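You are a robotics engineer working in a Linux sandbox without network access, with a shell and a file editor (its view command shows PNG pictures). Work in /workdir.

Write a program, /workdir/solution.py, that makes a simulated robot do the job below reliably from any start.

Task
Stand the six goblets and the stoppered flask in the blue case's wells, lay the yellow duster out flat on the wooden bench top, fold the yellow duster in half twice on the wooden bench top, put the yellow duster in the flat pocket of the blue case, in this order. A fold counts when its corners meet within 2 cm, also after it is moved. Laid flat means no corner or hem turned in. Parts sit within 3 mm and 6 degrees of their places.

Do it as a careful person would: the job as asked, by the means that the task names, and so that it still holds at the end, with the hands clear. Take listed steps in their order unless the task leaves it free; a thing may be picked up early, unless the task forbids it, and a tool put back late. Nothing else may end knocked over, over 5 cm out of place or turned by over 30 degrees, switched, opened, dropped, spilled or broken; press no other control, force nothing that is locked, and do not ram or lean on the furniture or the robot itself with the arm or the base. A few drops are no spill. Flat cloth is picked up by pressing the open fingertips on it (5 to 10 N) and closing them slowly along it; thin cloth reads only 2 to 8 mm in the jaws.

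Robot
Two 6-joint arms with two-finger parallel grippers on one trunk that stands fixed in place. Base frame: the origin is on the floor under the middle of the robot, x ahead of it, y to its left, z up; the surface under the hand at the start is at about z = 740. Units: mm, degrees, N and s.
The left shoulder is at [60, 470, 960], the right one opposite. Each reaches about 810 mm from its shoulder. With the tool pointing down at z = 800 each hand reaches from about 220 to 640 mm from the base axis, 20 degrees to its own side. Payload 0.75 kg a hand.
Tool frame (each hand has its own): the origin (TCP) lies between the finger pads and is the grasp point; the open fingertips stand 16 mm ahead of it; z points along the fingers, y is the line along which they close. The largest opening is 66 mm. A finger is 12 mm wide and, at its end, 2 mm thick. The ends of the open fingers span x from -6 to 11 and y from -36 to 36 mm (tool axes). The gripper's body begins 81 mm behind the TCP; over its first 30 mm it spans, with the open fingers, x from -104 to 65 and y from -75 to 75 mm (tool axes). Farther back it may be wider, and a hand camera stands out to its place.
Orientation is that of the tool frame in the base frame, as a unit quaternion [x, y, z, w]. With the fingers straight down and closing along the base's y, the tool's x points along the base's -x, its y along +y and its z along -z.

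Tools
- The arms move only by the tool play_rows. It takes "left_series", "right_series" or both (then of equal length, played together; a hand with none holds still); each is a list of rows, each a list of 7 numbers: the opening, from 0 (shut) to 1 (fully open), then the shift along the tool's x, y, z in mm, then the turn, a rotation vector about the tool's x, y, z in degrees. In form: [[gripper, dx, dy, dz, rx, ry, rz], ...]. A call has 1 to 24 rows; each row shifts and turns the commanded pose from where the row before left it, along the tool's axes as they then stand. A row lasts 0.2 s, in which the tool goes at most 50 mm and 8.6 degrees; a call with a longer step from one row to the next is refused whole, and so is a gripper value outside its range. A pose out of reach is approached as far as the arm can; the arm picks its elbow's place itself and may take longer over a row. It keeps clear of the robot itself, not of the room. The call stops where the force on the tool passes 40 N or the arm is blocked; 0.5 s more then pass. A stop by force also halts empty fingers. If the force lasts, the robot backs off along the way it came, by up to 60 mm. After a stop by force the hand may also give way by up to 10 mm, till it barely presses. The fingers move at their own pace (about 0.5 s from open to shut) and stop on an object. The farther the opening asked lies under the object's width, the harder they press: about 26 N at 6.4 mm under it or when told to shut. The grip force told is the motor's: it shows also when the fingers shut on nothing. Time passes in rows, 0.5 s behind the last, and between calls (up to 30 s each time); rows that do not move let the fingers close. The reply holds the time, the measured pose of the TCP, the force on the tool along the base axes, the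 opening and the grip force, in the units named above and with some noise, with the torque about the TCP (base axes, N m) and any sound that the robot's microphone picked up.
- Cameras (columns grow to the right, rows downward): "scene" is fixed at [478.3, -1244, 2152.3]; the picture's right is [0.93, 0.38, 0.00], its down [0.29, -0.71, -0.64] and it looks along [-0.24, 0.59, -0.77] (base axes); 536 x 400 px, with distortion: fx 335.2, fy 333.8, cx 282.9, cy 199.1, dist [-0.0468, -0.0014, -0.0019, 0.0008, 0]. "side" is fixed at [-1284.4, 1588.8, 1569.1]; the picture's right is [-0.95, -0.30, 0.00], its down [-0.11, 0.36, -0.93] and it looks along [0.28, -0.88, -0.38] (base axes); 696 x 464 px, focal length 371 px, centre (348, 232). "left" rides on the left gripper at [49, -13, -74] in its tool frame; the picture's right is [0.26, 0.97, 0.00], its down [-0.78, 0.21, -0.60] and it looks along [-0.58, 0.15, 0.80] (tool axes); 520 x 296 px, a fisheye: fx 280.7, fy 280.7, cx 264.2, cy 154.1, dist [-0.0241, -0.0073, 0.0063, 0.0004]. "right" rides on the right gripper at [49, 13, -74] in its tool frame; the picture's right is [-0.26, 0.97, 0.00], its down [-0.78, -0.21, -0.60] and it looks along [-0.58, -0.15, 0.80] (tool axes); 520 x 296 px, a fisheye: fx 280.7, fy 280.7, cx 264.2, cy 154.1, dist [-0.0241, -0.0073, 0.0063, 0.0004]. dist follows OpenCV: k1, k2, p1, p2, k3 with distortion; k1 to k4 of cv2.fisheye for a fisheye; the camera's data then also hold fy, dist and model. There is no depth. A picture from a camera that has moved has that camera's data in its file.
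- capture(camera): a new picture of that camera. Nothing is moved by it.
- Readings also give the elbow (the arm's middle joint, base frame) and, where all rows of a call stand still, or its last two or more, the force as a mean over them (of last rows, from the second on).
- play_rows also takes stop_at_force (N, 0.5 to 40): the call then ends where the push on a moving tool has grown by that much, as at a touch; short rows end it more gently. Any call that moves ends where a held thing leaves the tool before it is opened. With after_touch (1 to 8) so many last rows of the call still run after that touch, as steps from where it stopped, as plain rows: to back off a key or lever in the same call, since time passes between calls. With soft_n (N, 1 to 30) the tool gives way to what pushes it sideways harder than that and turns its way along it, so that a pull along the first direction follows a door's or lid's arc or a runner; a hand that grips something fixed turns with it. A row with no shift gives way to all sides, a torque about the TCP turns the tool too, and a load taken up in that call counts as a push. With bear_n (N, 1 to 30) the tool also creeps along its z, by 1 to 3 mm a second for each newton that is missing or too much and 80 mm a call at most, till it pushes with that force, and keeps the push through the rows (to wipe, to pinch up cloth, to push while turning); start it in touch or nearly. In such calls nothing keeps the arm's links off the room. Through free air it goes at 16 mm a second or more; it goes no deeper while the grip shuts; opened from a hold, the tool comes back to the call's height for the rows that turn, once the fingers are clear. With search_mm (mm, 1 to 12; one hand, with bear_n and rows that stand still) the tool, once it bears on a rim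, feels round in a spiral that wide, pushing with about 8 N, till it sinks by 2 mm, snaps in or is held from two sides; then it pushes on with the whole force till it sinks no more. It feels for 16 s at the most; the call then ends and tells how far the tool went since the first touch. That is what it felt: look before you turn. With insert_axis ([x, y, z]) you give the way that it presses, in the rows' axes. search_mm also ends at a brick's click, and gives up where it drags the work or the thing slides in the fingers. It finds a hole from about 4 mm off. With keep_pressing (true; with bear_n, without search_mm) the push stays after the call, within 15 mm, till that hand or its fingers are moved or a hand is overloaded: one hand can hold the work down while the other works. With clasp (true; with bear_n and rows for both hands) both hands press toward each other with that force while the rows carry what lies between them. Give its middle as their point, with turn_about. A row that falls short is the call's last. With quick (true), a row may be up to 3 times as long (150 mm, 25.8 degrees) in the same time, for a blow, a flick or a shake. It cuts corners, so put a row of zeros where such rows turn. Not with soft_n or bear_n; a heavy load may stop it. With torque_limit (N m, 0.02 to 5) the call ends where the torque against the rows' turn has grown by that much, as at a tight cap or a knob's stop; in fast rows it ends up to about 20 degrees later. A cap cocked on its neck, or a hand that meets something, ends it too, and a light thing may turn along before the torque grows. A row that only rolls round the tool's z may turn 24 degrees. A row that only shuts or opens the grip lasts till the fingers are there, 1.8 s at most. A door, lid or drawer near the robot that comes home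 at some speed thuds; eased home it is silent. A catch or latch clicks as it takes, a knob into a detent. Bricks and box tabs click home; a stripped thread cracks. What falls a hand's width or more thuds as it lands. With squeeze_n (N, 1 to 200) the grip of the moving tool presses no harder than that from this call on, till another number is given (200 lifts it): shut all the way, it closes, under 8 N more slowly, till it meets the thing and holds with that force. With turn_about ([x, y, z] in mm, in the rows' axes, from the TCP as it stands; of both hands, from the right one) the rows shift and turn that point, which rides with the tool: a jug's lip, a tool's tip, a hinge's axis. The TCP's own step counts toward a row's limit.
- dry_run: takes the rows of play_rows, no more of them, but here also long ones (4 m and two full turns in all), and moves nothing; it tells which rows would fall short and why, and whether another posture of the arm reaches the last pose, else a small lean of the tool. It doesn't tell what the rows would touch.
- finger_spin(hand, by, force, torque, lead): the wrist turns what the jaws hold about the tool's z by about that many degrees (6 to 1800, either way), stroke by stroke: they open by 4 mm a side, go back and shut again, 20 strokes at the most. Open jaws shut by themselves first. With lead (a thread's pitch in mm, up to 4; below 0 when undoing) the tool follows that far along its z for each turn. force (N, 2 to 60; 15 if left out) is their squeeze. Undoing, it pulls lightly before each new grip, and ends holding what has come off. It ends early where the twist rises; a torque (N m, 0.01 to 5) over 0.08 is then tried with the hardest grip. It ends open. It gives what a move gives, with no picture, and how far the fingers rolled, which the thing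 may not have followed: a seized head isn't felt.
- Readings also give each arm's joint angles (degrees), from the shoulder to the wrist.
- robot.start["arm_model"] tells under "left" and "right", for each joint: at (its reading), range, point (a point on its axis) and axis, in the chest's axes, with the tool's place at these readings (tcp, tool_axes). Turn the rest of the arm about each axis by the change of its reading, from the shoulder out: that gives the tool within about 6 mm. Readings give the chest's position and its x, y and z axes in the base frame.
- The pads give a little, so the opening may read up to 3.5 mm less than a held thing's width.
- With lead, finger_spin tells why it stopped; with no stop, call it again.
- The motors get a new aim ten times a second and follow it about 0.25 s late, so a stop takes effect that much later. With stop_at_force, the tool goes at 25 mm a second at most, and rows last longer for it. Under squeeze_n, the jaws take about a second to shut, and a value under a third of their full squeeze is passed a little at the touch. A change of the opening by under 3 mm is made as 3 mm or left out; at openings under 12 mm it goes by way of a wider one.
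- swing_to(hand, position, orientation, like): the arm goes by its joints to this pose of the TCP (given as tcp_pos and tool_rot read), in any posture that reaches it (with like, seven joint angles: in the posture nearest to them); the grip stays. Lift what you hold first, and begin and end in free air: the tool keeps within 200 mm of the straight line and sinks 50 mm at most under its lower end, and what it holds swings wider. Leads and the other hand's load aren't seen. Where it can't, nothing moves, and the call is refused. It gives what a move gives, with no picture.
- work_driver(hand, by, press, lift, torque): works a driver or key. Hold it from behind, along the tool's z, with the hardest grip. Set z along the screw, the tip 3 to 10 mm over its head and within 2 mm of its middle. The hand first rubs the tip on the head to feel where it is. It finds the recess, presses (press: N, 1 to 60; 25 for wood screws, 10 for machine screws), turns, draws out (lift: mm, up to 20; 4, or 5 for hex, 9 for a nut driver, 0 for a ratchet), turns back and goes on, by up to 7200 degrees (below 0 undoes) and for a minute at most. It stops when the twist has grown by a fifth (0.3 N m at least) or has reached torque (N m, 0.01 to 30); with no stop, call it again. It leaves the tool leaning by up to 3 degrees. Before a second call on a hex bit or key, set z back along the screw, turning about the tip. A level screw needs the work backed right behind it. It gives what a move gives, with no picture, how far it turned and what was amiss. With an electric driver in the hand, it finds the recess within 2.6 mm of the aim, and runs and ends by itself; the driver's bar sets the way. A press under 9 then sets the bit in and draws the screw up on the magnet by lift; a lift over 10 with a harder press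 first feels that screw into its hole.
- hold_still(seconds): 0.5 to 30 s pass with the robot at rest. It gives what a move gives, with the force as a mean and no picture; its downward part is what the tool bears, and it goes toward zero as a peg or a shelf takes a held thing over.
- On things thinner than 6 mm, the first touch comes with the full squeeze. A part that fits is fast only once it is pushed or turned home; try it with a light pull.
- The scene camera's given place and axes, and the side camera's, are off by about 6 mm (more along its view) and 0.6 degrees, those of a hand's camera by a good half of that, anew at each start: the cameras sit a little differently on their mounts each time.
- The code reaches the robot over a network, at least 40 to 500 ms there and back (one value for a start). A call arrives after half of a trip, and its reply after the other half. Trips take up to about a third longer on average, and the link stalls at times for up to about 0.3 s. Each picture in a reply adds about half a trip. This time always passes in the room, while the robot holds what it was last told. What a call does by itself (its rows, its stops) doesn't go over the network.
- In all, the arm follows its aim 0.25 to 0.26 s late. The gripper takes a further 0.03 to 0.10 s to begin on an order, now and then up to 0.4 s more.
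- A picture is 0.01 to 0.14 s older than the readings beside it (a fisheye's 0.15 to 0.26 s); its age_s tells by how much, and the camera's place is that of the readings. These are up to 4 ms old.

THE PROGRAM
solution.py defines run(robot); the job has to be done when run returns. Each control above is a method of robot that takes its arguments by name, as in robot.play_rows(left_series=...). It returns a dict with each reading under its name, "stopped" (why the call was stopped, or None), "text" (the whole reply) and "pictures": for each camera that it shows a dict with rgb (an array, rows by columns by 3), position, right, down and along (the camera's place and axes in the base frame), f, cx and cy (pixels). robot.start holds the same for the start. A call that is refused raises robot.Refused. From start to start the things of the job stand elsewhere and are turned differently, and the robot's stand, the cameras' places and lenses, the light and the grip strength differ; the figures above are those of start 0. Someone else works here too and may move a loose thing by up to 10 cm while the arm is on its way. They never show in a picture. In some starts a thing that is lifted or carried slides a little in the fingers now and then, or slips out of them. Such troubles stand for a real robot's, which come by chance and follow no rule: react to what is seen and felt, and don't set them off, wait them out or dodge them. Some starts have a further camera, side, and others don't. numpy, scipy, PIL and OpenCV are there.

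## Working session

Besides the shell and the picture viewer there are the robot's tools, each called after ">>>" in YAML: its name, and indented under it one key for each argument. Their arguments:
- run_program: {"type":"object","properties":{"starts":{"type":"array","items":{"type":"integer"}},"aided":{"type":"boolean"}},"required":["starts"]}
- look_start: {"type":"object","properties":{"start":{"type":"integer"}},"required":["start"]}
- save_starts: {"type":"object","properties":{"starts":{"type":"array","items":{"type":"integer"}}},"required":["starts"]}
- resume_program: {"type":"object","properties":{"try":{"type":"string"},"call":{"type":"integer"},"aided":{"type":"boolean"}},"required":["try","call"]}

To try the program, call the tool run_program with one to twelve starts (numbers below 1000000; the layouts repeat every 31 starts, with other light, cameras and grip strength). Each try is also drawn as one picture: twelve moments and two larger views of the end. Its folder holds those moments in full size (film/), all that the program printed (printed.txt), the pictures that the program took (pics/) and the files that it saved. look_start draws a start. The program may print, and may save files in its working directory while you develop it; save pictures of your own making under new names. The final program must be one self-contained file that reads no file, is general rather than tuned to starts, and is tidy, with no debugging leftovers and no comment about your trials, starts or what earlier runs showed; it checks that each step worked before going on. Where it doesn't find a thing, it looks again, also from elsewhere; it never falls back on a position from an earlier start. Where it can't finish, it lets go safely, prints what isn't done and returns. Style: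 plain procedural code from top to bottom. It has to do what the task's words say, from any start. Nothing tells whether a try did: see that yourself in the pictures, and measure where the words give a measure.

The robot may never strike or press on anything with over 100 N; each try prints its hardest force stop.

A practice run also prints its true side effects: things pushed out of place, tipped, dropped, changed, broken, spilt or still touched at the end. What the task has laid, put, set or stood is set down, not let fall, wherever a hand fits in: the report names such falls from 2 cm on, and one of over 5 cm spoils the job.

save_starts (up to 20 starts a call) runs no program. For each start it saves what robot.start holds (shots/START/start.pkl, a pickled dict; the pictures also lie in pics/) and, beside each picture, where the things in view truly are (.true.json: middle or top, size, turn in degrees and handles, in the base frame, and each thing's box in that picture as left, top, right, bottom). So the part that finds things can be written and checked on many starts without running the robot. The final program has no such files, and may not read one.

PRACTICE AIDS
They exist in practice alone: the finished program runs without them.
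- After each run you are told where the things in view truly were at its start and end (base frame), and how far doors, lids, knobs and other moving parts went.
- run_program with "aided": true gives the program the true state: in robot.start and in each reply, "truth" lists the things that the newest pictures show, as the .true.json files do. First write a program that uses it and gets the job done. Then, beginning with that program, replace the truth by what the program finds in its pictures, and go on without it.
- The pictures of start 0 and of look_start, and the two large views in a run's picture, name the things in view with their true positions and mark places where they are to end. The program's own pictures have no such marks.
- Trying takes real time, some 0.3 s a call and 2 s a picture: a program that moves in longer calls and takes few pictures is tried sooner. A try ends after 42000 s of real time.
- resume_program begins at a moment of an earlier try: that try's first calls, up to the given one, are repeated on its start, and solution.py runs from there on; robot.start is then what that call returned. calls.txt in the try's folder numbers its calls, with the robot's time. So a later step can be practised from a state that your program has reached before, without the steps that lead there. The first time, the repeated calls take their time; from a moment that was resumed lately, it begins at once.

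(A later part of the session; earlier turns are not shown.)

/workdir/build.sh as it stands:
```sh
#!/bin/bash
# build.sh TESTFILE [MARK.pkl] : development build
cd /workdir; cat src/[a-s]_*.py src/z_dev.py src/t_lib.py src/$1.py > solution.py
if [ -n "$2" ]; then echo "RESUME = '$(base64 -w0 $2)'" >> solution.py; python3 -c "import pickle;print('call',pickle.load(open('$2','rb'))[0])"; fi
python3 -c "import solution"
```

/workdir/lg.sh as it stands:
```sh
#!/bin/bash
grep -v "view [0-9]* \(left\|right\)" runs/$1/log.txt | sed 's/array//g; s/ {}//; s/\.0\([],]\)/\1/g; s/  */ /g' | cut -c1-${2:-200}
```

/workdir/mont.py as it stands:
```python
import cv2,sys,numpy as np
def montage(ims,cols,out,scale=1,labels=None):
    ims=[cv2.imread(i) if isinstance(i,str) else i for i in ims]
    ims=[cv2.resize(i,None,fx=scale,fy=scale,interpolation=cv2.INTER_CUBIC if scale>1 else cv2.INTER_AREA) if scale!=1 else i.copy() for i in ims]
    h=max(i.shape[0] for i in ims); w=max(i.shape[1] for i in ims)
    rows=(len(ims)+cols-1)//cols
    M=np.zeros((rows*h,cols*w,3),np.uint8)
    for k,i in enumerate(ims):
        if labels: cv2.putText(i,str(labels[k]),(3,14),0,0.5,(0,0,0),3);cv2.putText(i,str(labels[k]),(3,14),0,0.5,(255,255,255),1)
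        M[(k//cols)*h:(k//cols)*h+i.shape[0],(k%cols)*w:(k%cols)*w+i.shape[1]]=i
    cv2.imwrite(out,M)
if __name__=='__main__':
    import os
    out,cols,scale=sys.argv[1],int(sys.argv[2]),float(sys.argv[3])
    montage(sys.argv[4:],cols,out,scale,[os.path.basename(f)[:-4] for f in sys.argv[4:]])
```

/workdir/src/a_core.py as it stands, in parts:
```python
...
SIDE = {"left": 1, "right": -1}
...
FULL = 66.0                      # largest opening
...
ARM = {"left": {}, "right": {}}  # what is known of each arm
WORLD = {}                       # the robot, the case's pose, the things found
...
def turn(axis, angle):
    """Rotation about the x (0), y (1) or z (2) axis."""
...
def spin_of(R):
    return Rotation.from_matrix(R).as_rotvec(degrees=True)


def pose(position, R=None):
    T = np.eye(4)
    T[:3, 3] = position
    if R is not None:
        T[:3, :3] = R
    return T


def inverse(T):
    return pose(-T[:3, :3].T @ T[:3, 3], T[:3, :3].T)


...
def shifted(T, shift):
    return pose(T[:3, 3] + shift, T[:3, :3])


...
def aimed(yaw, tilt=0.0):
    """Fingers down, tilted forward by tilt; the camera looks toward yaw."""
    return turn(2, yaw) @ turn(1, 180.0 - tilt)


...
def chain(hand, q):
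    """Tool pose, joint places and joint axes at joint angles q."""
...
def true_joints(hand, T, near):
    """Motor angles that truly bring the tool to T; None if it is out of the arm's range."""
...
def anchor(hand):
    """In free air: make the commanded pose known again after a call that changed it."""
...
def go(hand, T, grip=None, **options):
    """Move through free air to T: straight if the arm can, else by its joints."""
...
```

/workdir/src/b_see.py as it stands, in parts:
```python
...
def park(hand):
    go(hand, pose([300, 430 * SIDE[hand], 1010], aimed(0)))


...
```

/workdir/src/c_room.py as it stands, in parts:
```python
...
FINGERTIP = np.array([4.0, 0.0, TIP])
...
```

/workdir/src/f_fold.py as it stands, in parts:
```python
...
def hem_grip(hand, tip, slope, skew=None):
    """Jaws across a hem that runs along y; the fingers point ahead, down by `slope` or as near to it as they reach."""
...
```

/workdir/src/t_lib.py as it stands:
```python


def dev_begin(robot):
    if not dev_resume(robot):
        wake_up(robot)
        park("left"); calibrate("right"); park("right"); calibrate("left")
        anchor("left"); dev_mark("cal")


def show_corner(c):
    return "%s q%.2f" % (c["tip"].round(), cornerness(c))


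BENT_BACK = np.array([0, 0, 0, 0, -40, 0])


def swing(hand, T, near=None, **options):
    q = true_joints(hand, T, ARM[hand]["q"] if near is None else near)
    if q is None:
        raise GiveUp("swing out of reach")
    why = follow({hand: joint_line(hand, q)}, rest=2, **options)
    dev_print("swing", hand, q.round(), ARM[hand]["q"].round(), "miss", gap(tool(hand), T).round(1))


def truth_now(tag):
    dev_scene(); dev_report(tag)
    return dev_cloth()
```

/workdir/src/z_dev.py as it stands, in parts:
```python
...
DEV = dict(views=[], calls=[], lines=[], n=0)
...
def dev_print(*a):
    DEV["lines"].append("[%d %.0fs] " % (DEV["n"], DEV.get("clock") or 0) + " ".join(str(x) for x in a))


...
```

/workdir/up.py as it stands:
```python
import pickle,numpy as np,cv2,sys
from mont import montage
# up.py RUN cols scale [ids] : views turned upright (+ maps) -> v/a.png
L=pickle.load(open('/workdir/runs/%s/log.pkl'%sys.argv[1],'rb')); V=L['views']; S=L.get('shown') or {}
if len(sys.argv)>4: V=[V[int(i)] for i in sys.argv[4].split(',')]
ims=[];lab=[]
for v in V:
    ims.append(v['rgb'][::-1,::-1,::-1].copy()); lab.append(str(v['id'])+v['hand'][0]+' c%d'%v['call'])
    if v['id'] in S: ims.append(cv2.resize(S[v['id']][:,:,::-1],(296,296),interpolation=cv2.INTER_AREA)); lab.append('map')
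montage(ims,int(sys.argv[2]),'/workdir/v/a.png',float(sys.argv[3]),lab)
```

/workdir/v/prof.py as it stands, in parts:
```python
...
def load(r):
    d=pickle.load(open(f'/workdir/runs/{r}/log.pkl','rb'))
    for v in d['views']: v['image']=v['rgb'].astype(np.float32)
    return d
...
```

```bash
cd /workdir; ./lg.sh 040_start5 220; python3 up.py 040_start5 3 0.8
```

```text
[46 71s] hung open 0.14 top 1135.0 corners [[354, 161, 899], [310, 237, 925], [379, 144, 1026], [360, 175, 974]] sides [92, 153, 63, 77]
[46 71s] L [ 350. 180. 1124.] yaw -45.108244424212096 H 224.8837107755228 bs 93.57712622657625 edge 236.45052383597462
[48 75s] beyond open 0.11 top 906.0 corners [[156, 101, 724], [174, 144, 737], [211, 101, 797], [211, 135, 749]] sides [48, 83, 59, 69]
[50 80s] draped open 0.25 top 829.0 corners [[210, 113, 678], [207, 225, 707], [378, 153, 741], [283, 146, 743]] sides [116, 189, 95, 104]
[52 85s] stopped: out of reach
[52 85s] MARK draped call 52
[54 85s] pull open 0.25 top 829.0 corners [[210, 113, 678], [207, 225, 707], [378, 153, 741], [283, 146, 743]] sides [116, 189, 95, 104]
[54 85s] overhang 68 [209.7 113.2 678. ]
[57 86s] pull open 0.28 top 831.0 corners [[205, 126, 694], [208, 237, 734], [389, 139, 745], [298, 140, 744]] sides [118, 206, 91, 106]
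[57 86s] overhang 56 [204.6 126.2 694. ]
[60 88s] pull open 0.28 top 832.0 corners [[197, 130, 718], [227, 243, 741], [405, 132, 756], [318, 140, 744]] sides [119, 210, 88, 124]
[60 88s] overhang 46 [196.6 130.2 718. ]
[63 90s] pull open 0.28 top 832.0 corners [[209, 129, 742], [245, 246, 741], [455, 129, 746], [337, 143, 744]] sides [123, 241, 119, 129]
[63 90s] overhang 28 [208.6 129.2 742. ]
[64 92s] stopped: out of reach
[65 93s] stopped: out of reach
[65 93s] miss [ -45.8 -156.8 109.8 0.6 19.3 -13.7]
[67 96s] clamp False 0.0 [ -47. -155.6 109. 0.5 19.4 -13.3]
[69 96s] clamped open 0.28 top 833.0 corners [[209, 129, 743], [245, 245, 741], [456, 128, 746], [338, 144, 744]] sides [122, 241, 119, 130]
[69 96s] corner in tool [-82.8 52.4 172.7]
[69 96s] MARK A call 69
[72 102s] AP open 0.13 top 1052.0 corners [[303, 274, 818], [303, 377, 840], [357, 289, 946], [331, 328, 889]] sides [105, 148, 73, 94]
[72 102s] corner in tool [ 3.8 135.6 234.5] [1.7, 0]
[72 102s] MARK AP call 72
[72 102s] real time 80
```

View /workdir/v/a.png

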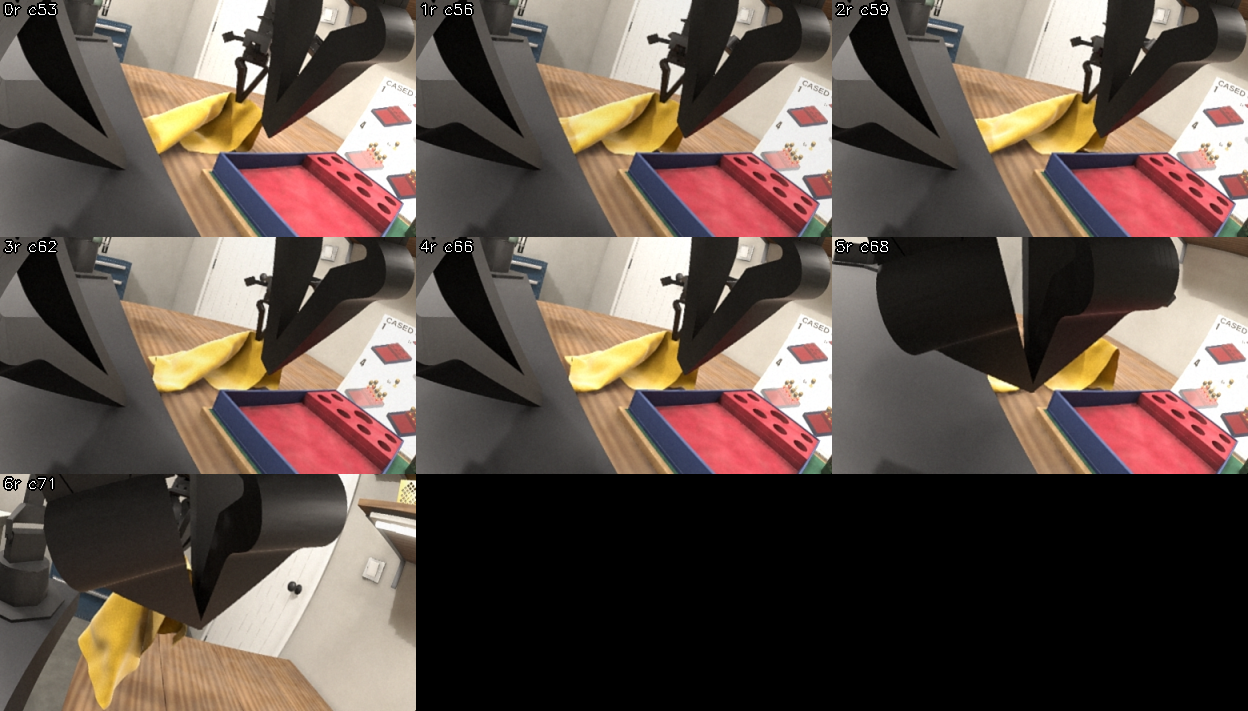

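```bash
cd /workdir; python3 - <<'E'
import pickle
L=pickle.load(open('runs/040_start5/log.pkl','rb'))
for c in L['calls']:
    if c[0] in (52,64): print(c[0],c[3][:1500]); print()
E
```

```text
52 clock: 84.6
left_tcp_pos: [376.4, 184.3, 834.5]
left_tool_rot: [0.359, 0.933, -0.018, -0.008]
left_contact_force: [-6.2, 3.4, 2.3]
left_torque: [0.12, 0.16, 0.07]
left_grip_width: 1.7
left_finger_force: 33.0
left_joint angles: [41.1, 25.1, 0.0, 99.9, 2.7, 55.2, -2.7]
left_elbow: [197.0, 350.8, 1206.1]
right_tcp_pos: [176.0, -26.3, 864.9]
right_tool_rot: [-0.614, 0.716, 0.0, 0.334]
right_contact_force: [0.0, -9.3, 3.3]
right_torque: [0.12, 0.28, 0.12]
right_grip_width: 65.9
right_finger_force: 0.1
right_joint angles: [86.8, 17.4, 0.0, 116.6, -60.5, 31.4, 54.7]
right_elbow: [68.0, -323.9, 1227.9]
right hand out of reach, approached as far as the arm can: row 6 (row 6: the arm would meet the robot's body; short by 18.0 mm and 4.0 degrees)
right joints allow a turn about the tool's z of: [80.0, 0.0]
chest position: [-0.1, -0.0, 960.1]
chest axes: [[1.0, 0.0, 0.0], [0.0, 1.0, 0.0], [0.0, 0.0, 1.0]]

64 clock: 91.8
left_tcp_pos: [430.9, 196.1, 837.5]
left_tool_rot: [0.357, 0.934, -0.019, -0.008]
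left_contact_force: [-9.3, 6.3, 0.3]
left_torque: [-0.1, -0.21, 0.06]
left_grip_width: 1.7
left_finger_force: 32.9
left_joint angles: [35.4, 30.5, 0.0, 89.9, 2.7, 60.1, -7.9]
left_elbow: [226.1, 352.0, 1188.0]
right_tcp_pos: [176.0, -25.3, 864.4]
right_tool_rot: [-0.613, 0.716, 0.0, 0.334]
right_contact_force: [-0.6, -9.3, 5.0]
right_torque: [0.11, 0.28, 0.12]
right_grip_width: 65.8
right_finger_force: 0.0
right_joint angles: [86.8, 17.6, 0.0, 116.4, -60.5, 31.5, 54.9]
right_elbow: [68.1, -323.1, 1228.0]
right hand out of reach, approached as far as the arm can: row 1 (row 1: the arm would meet the robot's body; short by 32.0 mm and 5.0 degrees)
right joints allow a turn about the tool's z of: [80.0, 0.0]
chest position: [-0.1, -0.0, 960.1]
chest axes: [[1.0, 0.0, 0.0], [0.0, 1.0, 0.0], [0.0, 0.0, 1.0]]
```

```bash
cd /workdir; cat > src/t_dry.py <<'E'

def dry(hand, T):
    q = true_joints(hand, T, ARM[hand]["q"])
    if q is None: return "--", None
    step = inverse(ARM[hand]["command"]) @ chain(hand, q)[0]
    r = WORLD["robot"].dry_run(**{hand + "_series": [[ARM[hand]["grip"] / FULL, *map(float, step[:3, 3]), *map(float, spin_of(step[:3, :3]))]]})
    t = r["text"]
    import re
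    m = re.search(r"short by ([\d.]+) mm and ([\d.]+)", t)
    DEV.setdefault("extra", []).append((hand, q, t))
    return (("B" if "body" in t else "x") + m.group(1)[:-2] if m else "ok"), q

def main(robot):
    dev_begin(robot)
    for hand, ys in (("right", (20, 70, 120, 170)), ("left", (200, 260, 320, 390))):
        go(hand, hem_grip(hand, [300, ys[1] + 30, 860], 70)); anchor(hand)
        for skew in ((15, 32, 45) if hand == "right" else (-10, 10, 30)):
            for y in ys:
                out = []
                for slope in (35, 45, 52, 60):
                    s = -SIDE[hand]; R = turn(1, slope - 90) @ aimed(90 * s, skew * s)
                    T = pose([234, y, 743] - R @ FINGERTIP, R)
                    out.append("%d: %s/%s" % (slope, dry(hand, T)[0], dry(hand, shifted(T, -60 * T[:3, 2]))[0]))
                dev_print(hand, skew, y, "  ".join(out))
        park(hand)
E
./build.sh t_dry runs/025_start5/mark_cal.pkl
```

```text
call 30
```

>>> resume_program:
  try: "025_start5"
  call: 30

```text
start 5: the program ran to its end; ended at 90 s after 183 calls; force stops 0; side effects: none; picture: runs/041_start5/film.png
truly, at the start (base frame, mm): small goblet middle [320.0, -175.0, 782.0], turned -90.0 degrees; small goblet middle [544.0, -304.0, 782.0], turned 91.0 degrees; small goblet middle [402.0, -183.0, 782.0], turned 148.0 degrees; small goblet middle [356.0, -273.0, 782.0], turned -117.0 degrees; small goblet middle [473.0, -201.0, 782.0], turned 78.0 degrees; small goblet middle [460.0, -260.0, 782.0], turned -90.0 degrees; engraved flask middle [555.0, -175.0, 805.0], turned -90.0 degrees; flask stopper middle [523.0, -251.0, 771.0], turned -90.0 degrees; yellow duster middle [470.0, 350.0, 756.0], its own corners [[368.0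, 333.0, 741.0], [398.0, 370.0, 766.0], [571.0, 409.0, 741.0], [481.0, 261.0, 741.0]], 28% lying open; wooden bench top top [630.0, 110.0, 740.0], turned 90.0 degrees; flat pocket of the blue case top [385.0, -17.0, 756.0], turned 90.0 degrees; goblet set board middle [445.0, -110.0, 753.0], turned -90.0 degrees; blue presentation case middle [445.0, -17.0, 767.0], turned -90.0 degrees
truly, at the end (base frame, mm): small goblet middle [320.0, -175.0, 782.0], turned -90.0 degrees; small goblet middle [544.0, -304.0, 782.0], turned 91.0 degrees; small goblet middle [402.0, -183.0, 782.0], turned 148.0 degrees; small goblet middle [356.0, -273.0, 782.0], turned -117.0 degrees; small goblet middle [473.0, -201.0, 782.0], turned 78.0 degrees; small goblet middle [460.0, -260.0, 782.0], turned -90.0 degrees; engraved flask middle [555.0, -175.0, 805.0], turned -90.0 degrees; flask stopper middle [523.0, -251.0, 771.0], turned -90.0 degrees; yellow duster middle [470.0, 350.0, 756.0], its own corners [[368.0, 333.0, 741.0], [398.0, 370.0, 766.0], [571.0, 409.0, 741.0], [481.0, 261.0, 741.0]], 28% lying open; wooden bench top top [630.0, 110.0, 740.0], turned 90.0 degrees; flat pocket of the blue case top [385.0, -17.0, 756.0], turned 90.0 degrees; goblet set board middle [445.0, -110.0, 753.0], turned -90.0 degrees
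```

```bash
cd /workdir; ./lg.sh 041_start5 220;  python3 - <<'E'
import pickle
L=pickle.load(open('runs/041_start5/log.pkl','rb'))
for e in L['extra'][:2]: print(e)
E
```

```text
[39 45s] right 15 20 35: B102/B110 45: B91/B94 52: B83/B81 60: B74/B67
[47 45s] right 15 70 35: B92/B98 45: B82/B82 52: B75/B70 60: B65/B56
[55 45s] right 15 120 35: B91/B94 45: B81/B77 52: B74/B66 60: B64/B52
[58 45s] right 15 170 35: --/-- 45: --/B82 52: --/B71 60: --/B56
[66 45s] right 32 20 35: B107/B116 45: B99/B102 52: B91/B92 60: B83/B79
[74 45s] right 32 70 35: B96/B101 45: B88/B87 52: B81/B78 60: B74/B65
[82 45s] right 32 120 35: B93/B92 45: B86/B79 52: B79/B70 60: B72/B57
[90 45s] right 32 170 35: B101/B93 45: B93/B80 52: B86/B70 60: B78/B58
[98 45s] right 45 20 35: B108/B116 45: B101/B103 52: B97/B95 60: B91/B83
[106 45s] right 45 70 35: B97/B100 45: B90/B87 52: B86/B79 60: B79/B69
[114 45s] right 45 120 35: B94/B90 45: B87/B78 52: B83/B69 60: B77/B59
[122 45s] right 45 170 35: B103/B91 45: B96/B79 52: B91/B70 60: B83/B58
[132 69s] left -10 200 35: B88/B87 45: B78/B71 52: B71/B60 60: B60/B48
[140 69s] left -10 260 35: B77/B77 45: B68/B64 52: B62/B54 60: B53/B42
[148 69s] left -10 320 35: B80/B82 45: B71/B68 52: B64/B58 60: B56/B47
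[148 69s] left -10 390 35: --/-- 45: --/-- 52: --/-- 60: --/--
[156 69s] left 10 200 35: B95/B96 45: B85/B80 52: B78/B69 60: B69/B57
[164 69s] left 10 260 35: B82/B83 45: B74/B69 52: B68/B58 60: B59/B45
[172 69s] left 10 320 35: B84/B83 45: B76/B69 52: B69/B57 60: B60/B44
[180 69s] left 10 390 35: B101/B96 45: B91/B82 52: B87/B71 60: B77/B58
[188 69s] left 30 200 35: B98/B104 45: B91/B89 52: B86/B78 60: B79/B65
[196 69s] left 30 260 35: B86/B87 45: B80/B73 52: B75/B64 60: B68/B52
[204 69s] left 30 320 35: B86/B82 45: B80/B68 52: B75/B58 60: B69/B47
[212 69s] left 30 390 35: B103/B91 45: B95/B78 52: B91/B65 60: B84/B53
[213 90s] real time 42
('right', array([ 89.71803814,  49.49274626,  95.61006499, -83.11204184,
        52.67118549,  60.85793842]), "right hand would fall short: row 1 (row 1: the arm would meet the robot's body; short by 102.0 mm and 22.0 degrees; no clear posture reaches the last pose from here)")
('right', array([ 96.12277051,  43.02216675, 100.76726231, -77.46337237,
        56.56842299,  60.09917285]), "right hand would fall short: row 1 (row 1: the arm would meet the robot's body; short by 110.0 mm and 22.0 degrees; no clear posture reaches the last pose from here)")
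```

```bash
cd /workdir; python3 - <<'E'
import cv2
a=cv2.imread('shots/0/pics/000_side.png'); print(None if a is None else a.shape)
b=cv2.imread('shots/0/pics/000_scene.png')
import numpy as np
a=cv2.resize(a[130:400,60:420],None,fx=2,fy=2,interpolation=cv2.INTER_CUBIC); b=cv2.resize(b[20:290,190:460],None,fx=2,fy=2,interpolation=cv2.INTER_CUBIC)
cv2.imwrite('v/a.png',np.hstack([a,b]))
E
ls shots/0 shots/0/pics
```

```text
(464, 696, 3)
shots/0:
pics
start.pkl

shots/0/pics:
000_left.json
000_left.png
000_left.true.json
000_right.json
000_right.png
000_right.true.json
000_scene.json
000_scene.png
000_scene.true.json
000_side.json
000_side.png
000_side.true.json
```

View /workdir/v/a.png

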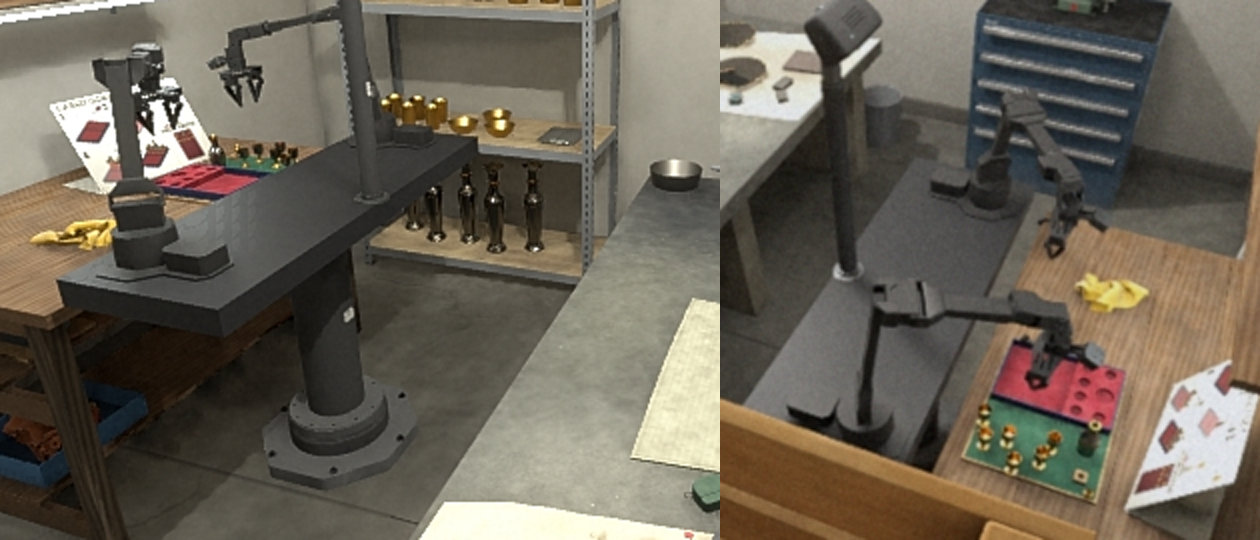

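```bash
cd /workdir; python3 - <<'E'
import json,numpy as np
j=json.load(open('shots/0/pics/000_side.json'))
p=np.array(j['position']);R=np.array([j['right'],j['down'],j['along']]).T
def ray(u,v): return R@[(u-j['cx'])/j['f'],(v-j['cy'])/j['f'],1]
for n,(u,v) in dict(front=(90,270.5),back=(169,285),farback=(299,199)).items():
    d=ray(u,v); print(n,[(p+d*(z-p[2])/d[2]).round() for z in (833,)])
import glob
for s in range(0,31,3):
    t=json.load(open('shots/%d/pics/000_scene.true.json'%s))
    t=t if isinstance(t,list) else t.get('things',t)
    for x in t:
        if 'bench' in x['name']: print(s,x)
E
```

```text
front [array([165., 594., 833.])]
back [array([-238.,  592.,  833.])]
farback [array([-245., -608.,  833.])]
0 {'name': 'wooden bench top', 'top': [630.0, 10.0, 740.0], 'size': [1180.0, 780.0], 'yaw': 90.0}
3 {'name': 'wooden bench top', 'top': [630.0, 110.0, 740.0], 'size': [1180.0, 780.0], 'yaw': 90.0}
6 {'name': 'wooden bench top', 'top': [630.0, 60.0, 740.0], 'size': [1180.0, 780.0], 'yaw': 90.0}
9 {'name': 'wooden bench top', 'top': [630.0, 110.0, 740.0], 'size': [1180.0, 780.0], 'yaw': 90.0}
12 {'name': 'wooden bench top', 'top': [630.0, 60.0, 740.0], 'size': [1180.0, 780.0], 'yaw': 90.0}
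15 {'name': 'wooden bench top', 'top': [630.0, 60.0, 740.0], 'size': [1180.0, 780.0], 'yaw': 90.0}
18 {'name': 'wooden bench top', 'top': [630.0, 60.0, 740.0], 'size': [1180.0, 780.0], 'yaw': 90.0}
21 {'name': 'wooden bench top', 'top': [630.0, 110.0, 740.0], 'size': [1180.0, 780.0], 'yaw': 90.0}
24 {'name': 'wooden bench top', 'top': [630.0, 110.0, 740.0], 'size': [1180.0, 780.0], 'yaw': 90.0}
27 {'name': 'wooden bench top', 'top': [630.0, 60.0, 740.0], 'size': [1180.0, 780.0], 'yaw': 90.0}
30 {'name': 'wooden bench top', 'top': [630.0, 60.0, 740.0], 'size': [1180.0, 780.0], 'yaw': 90.0}
```

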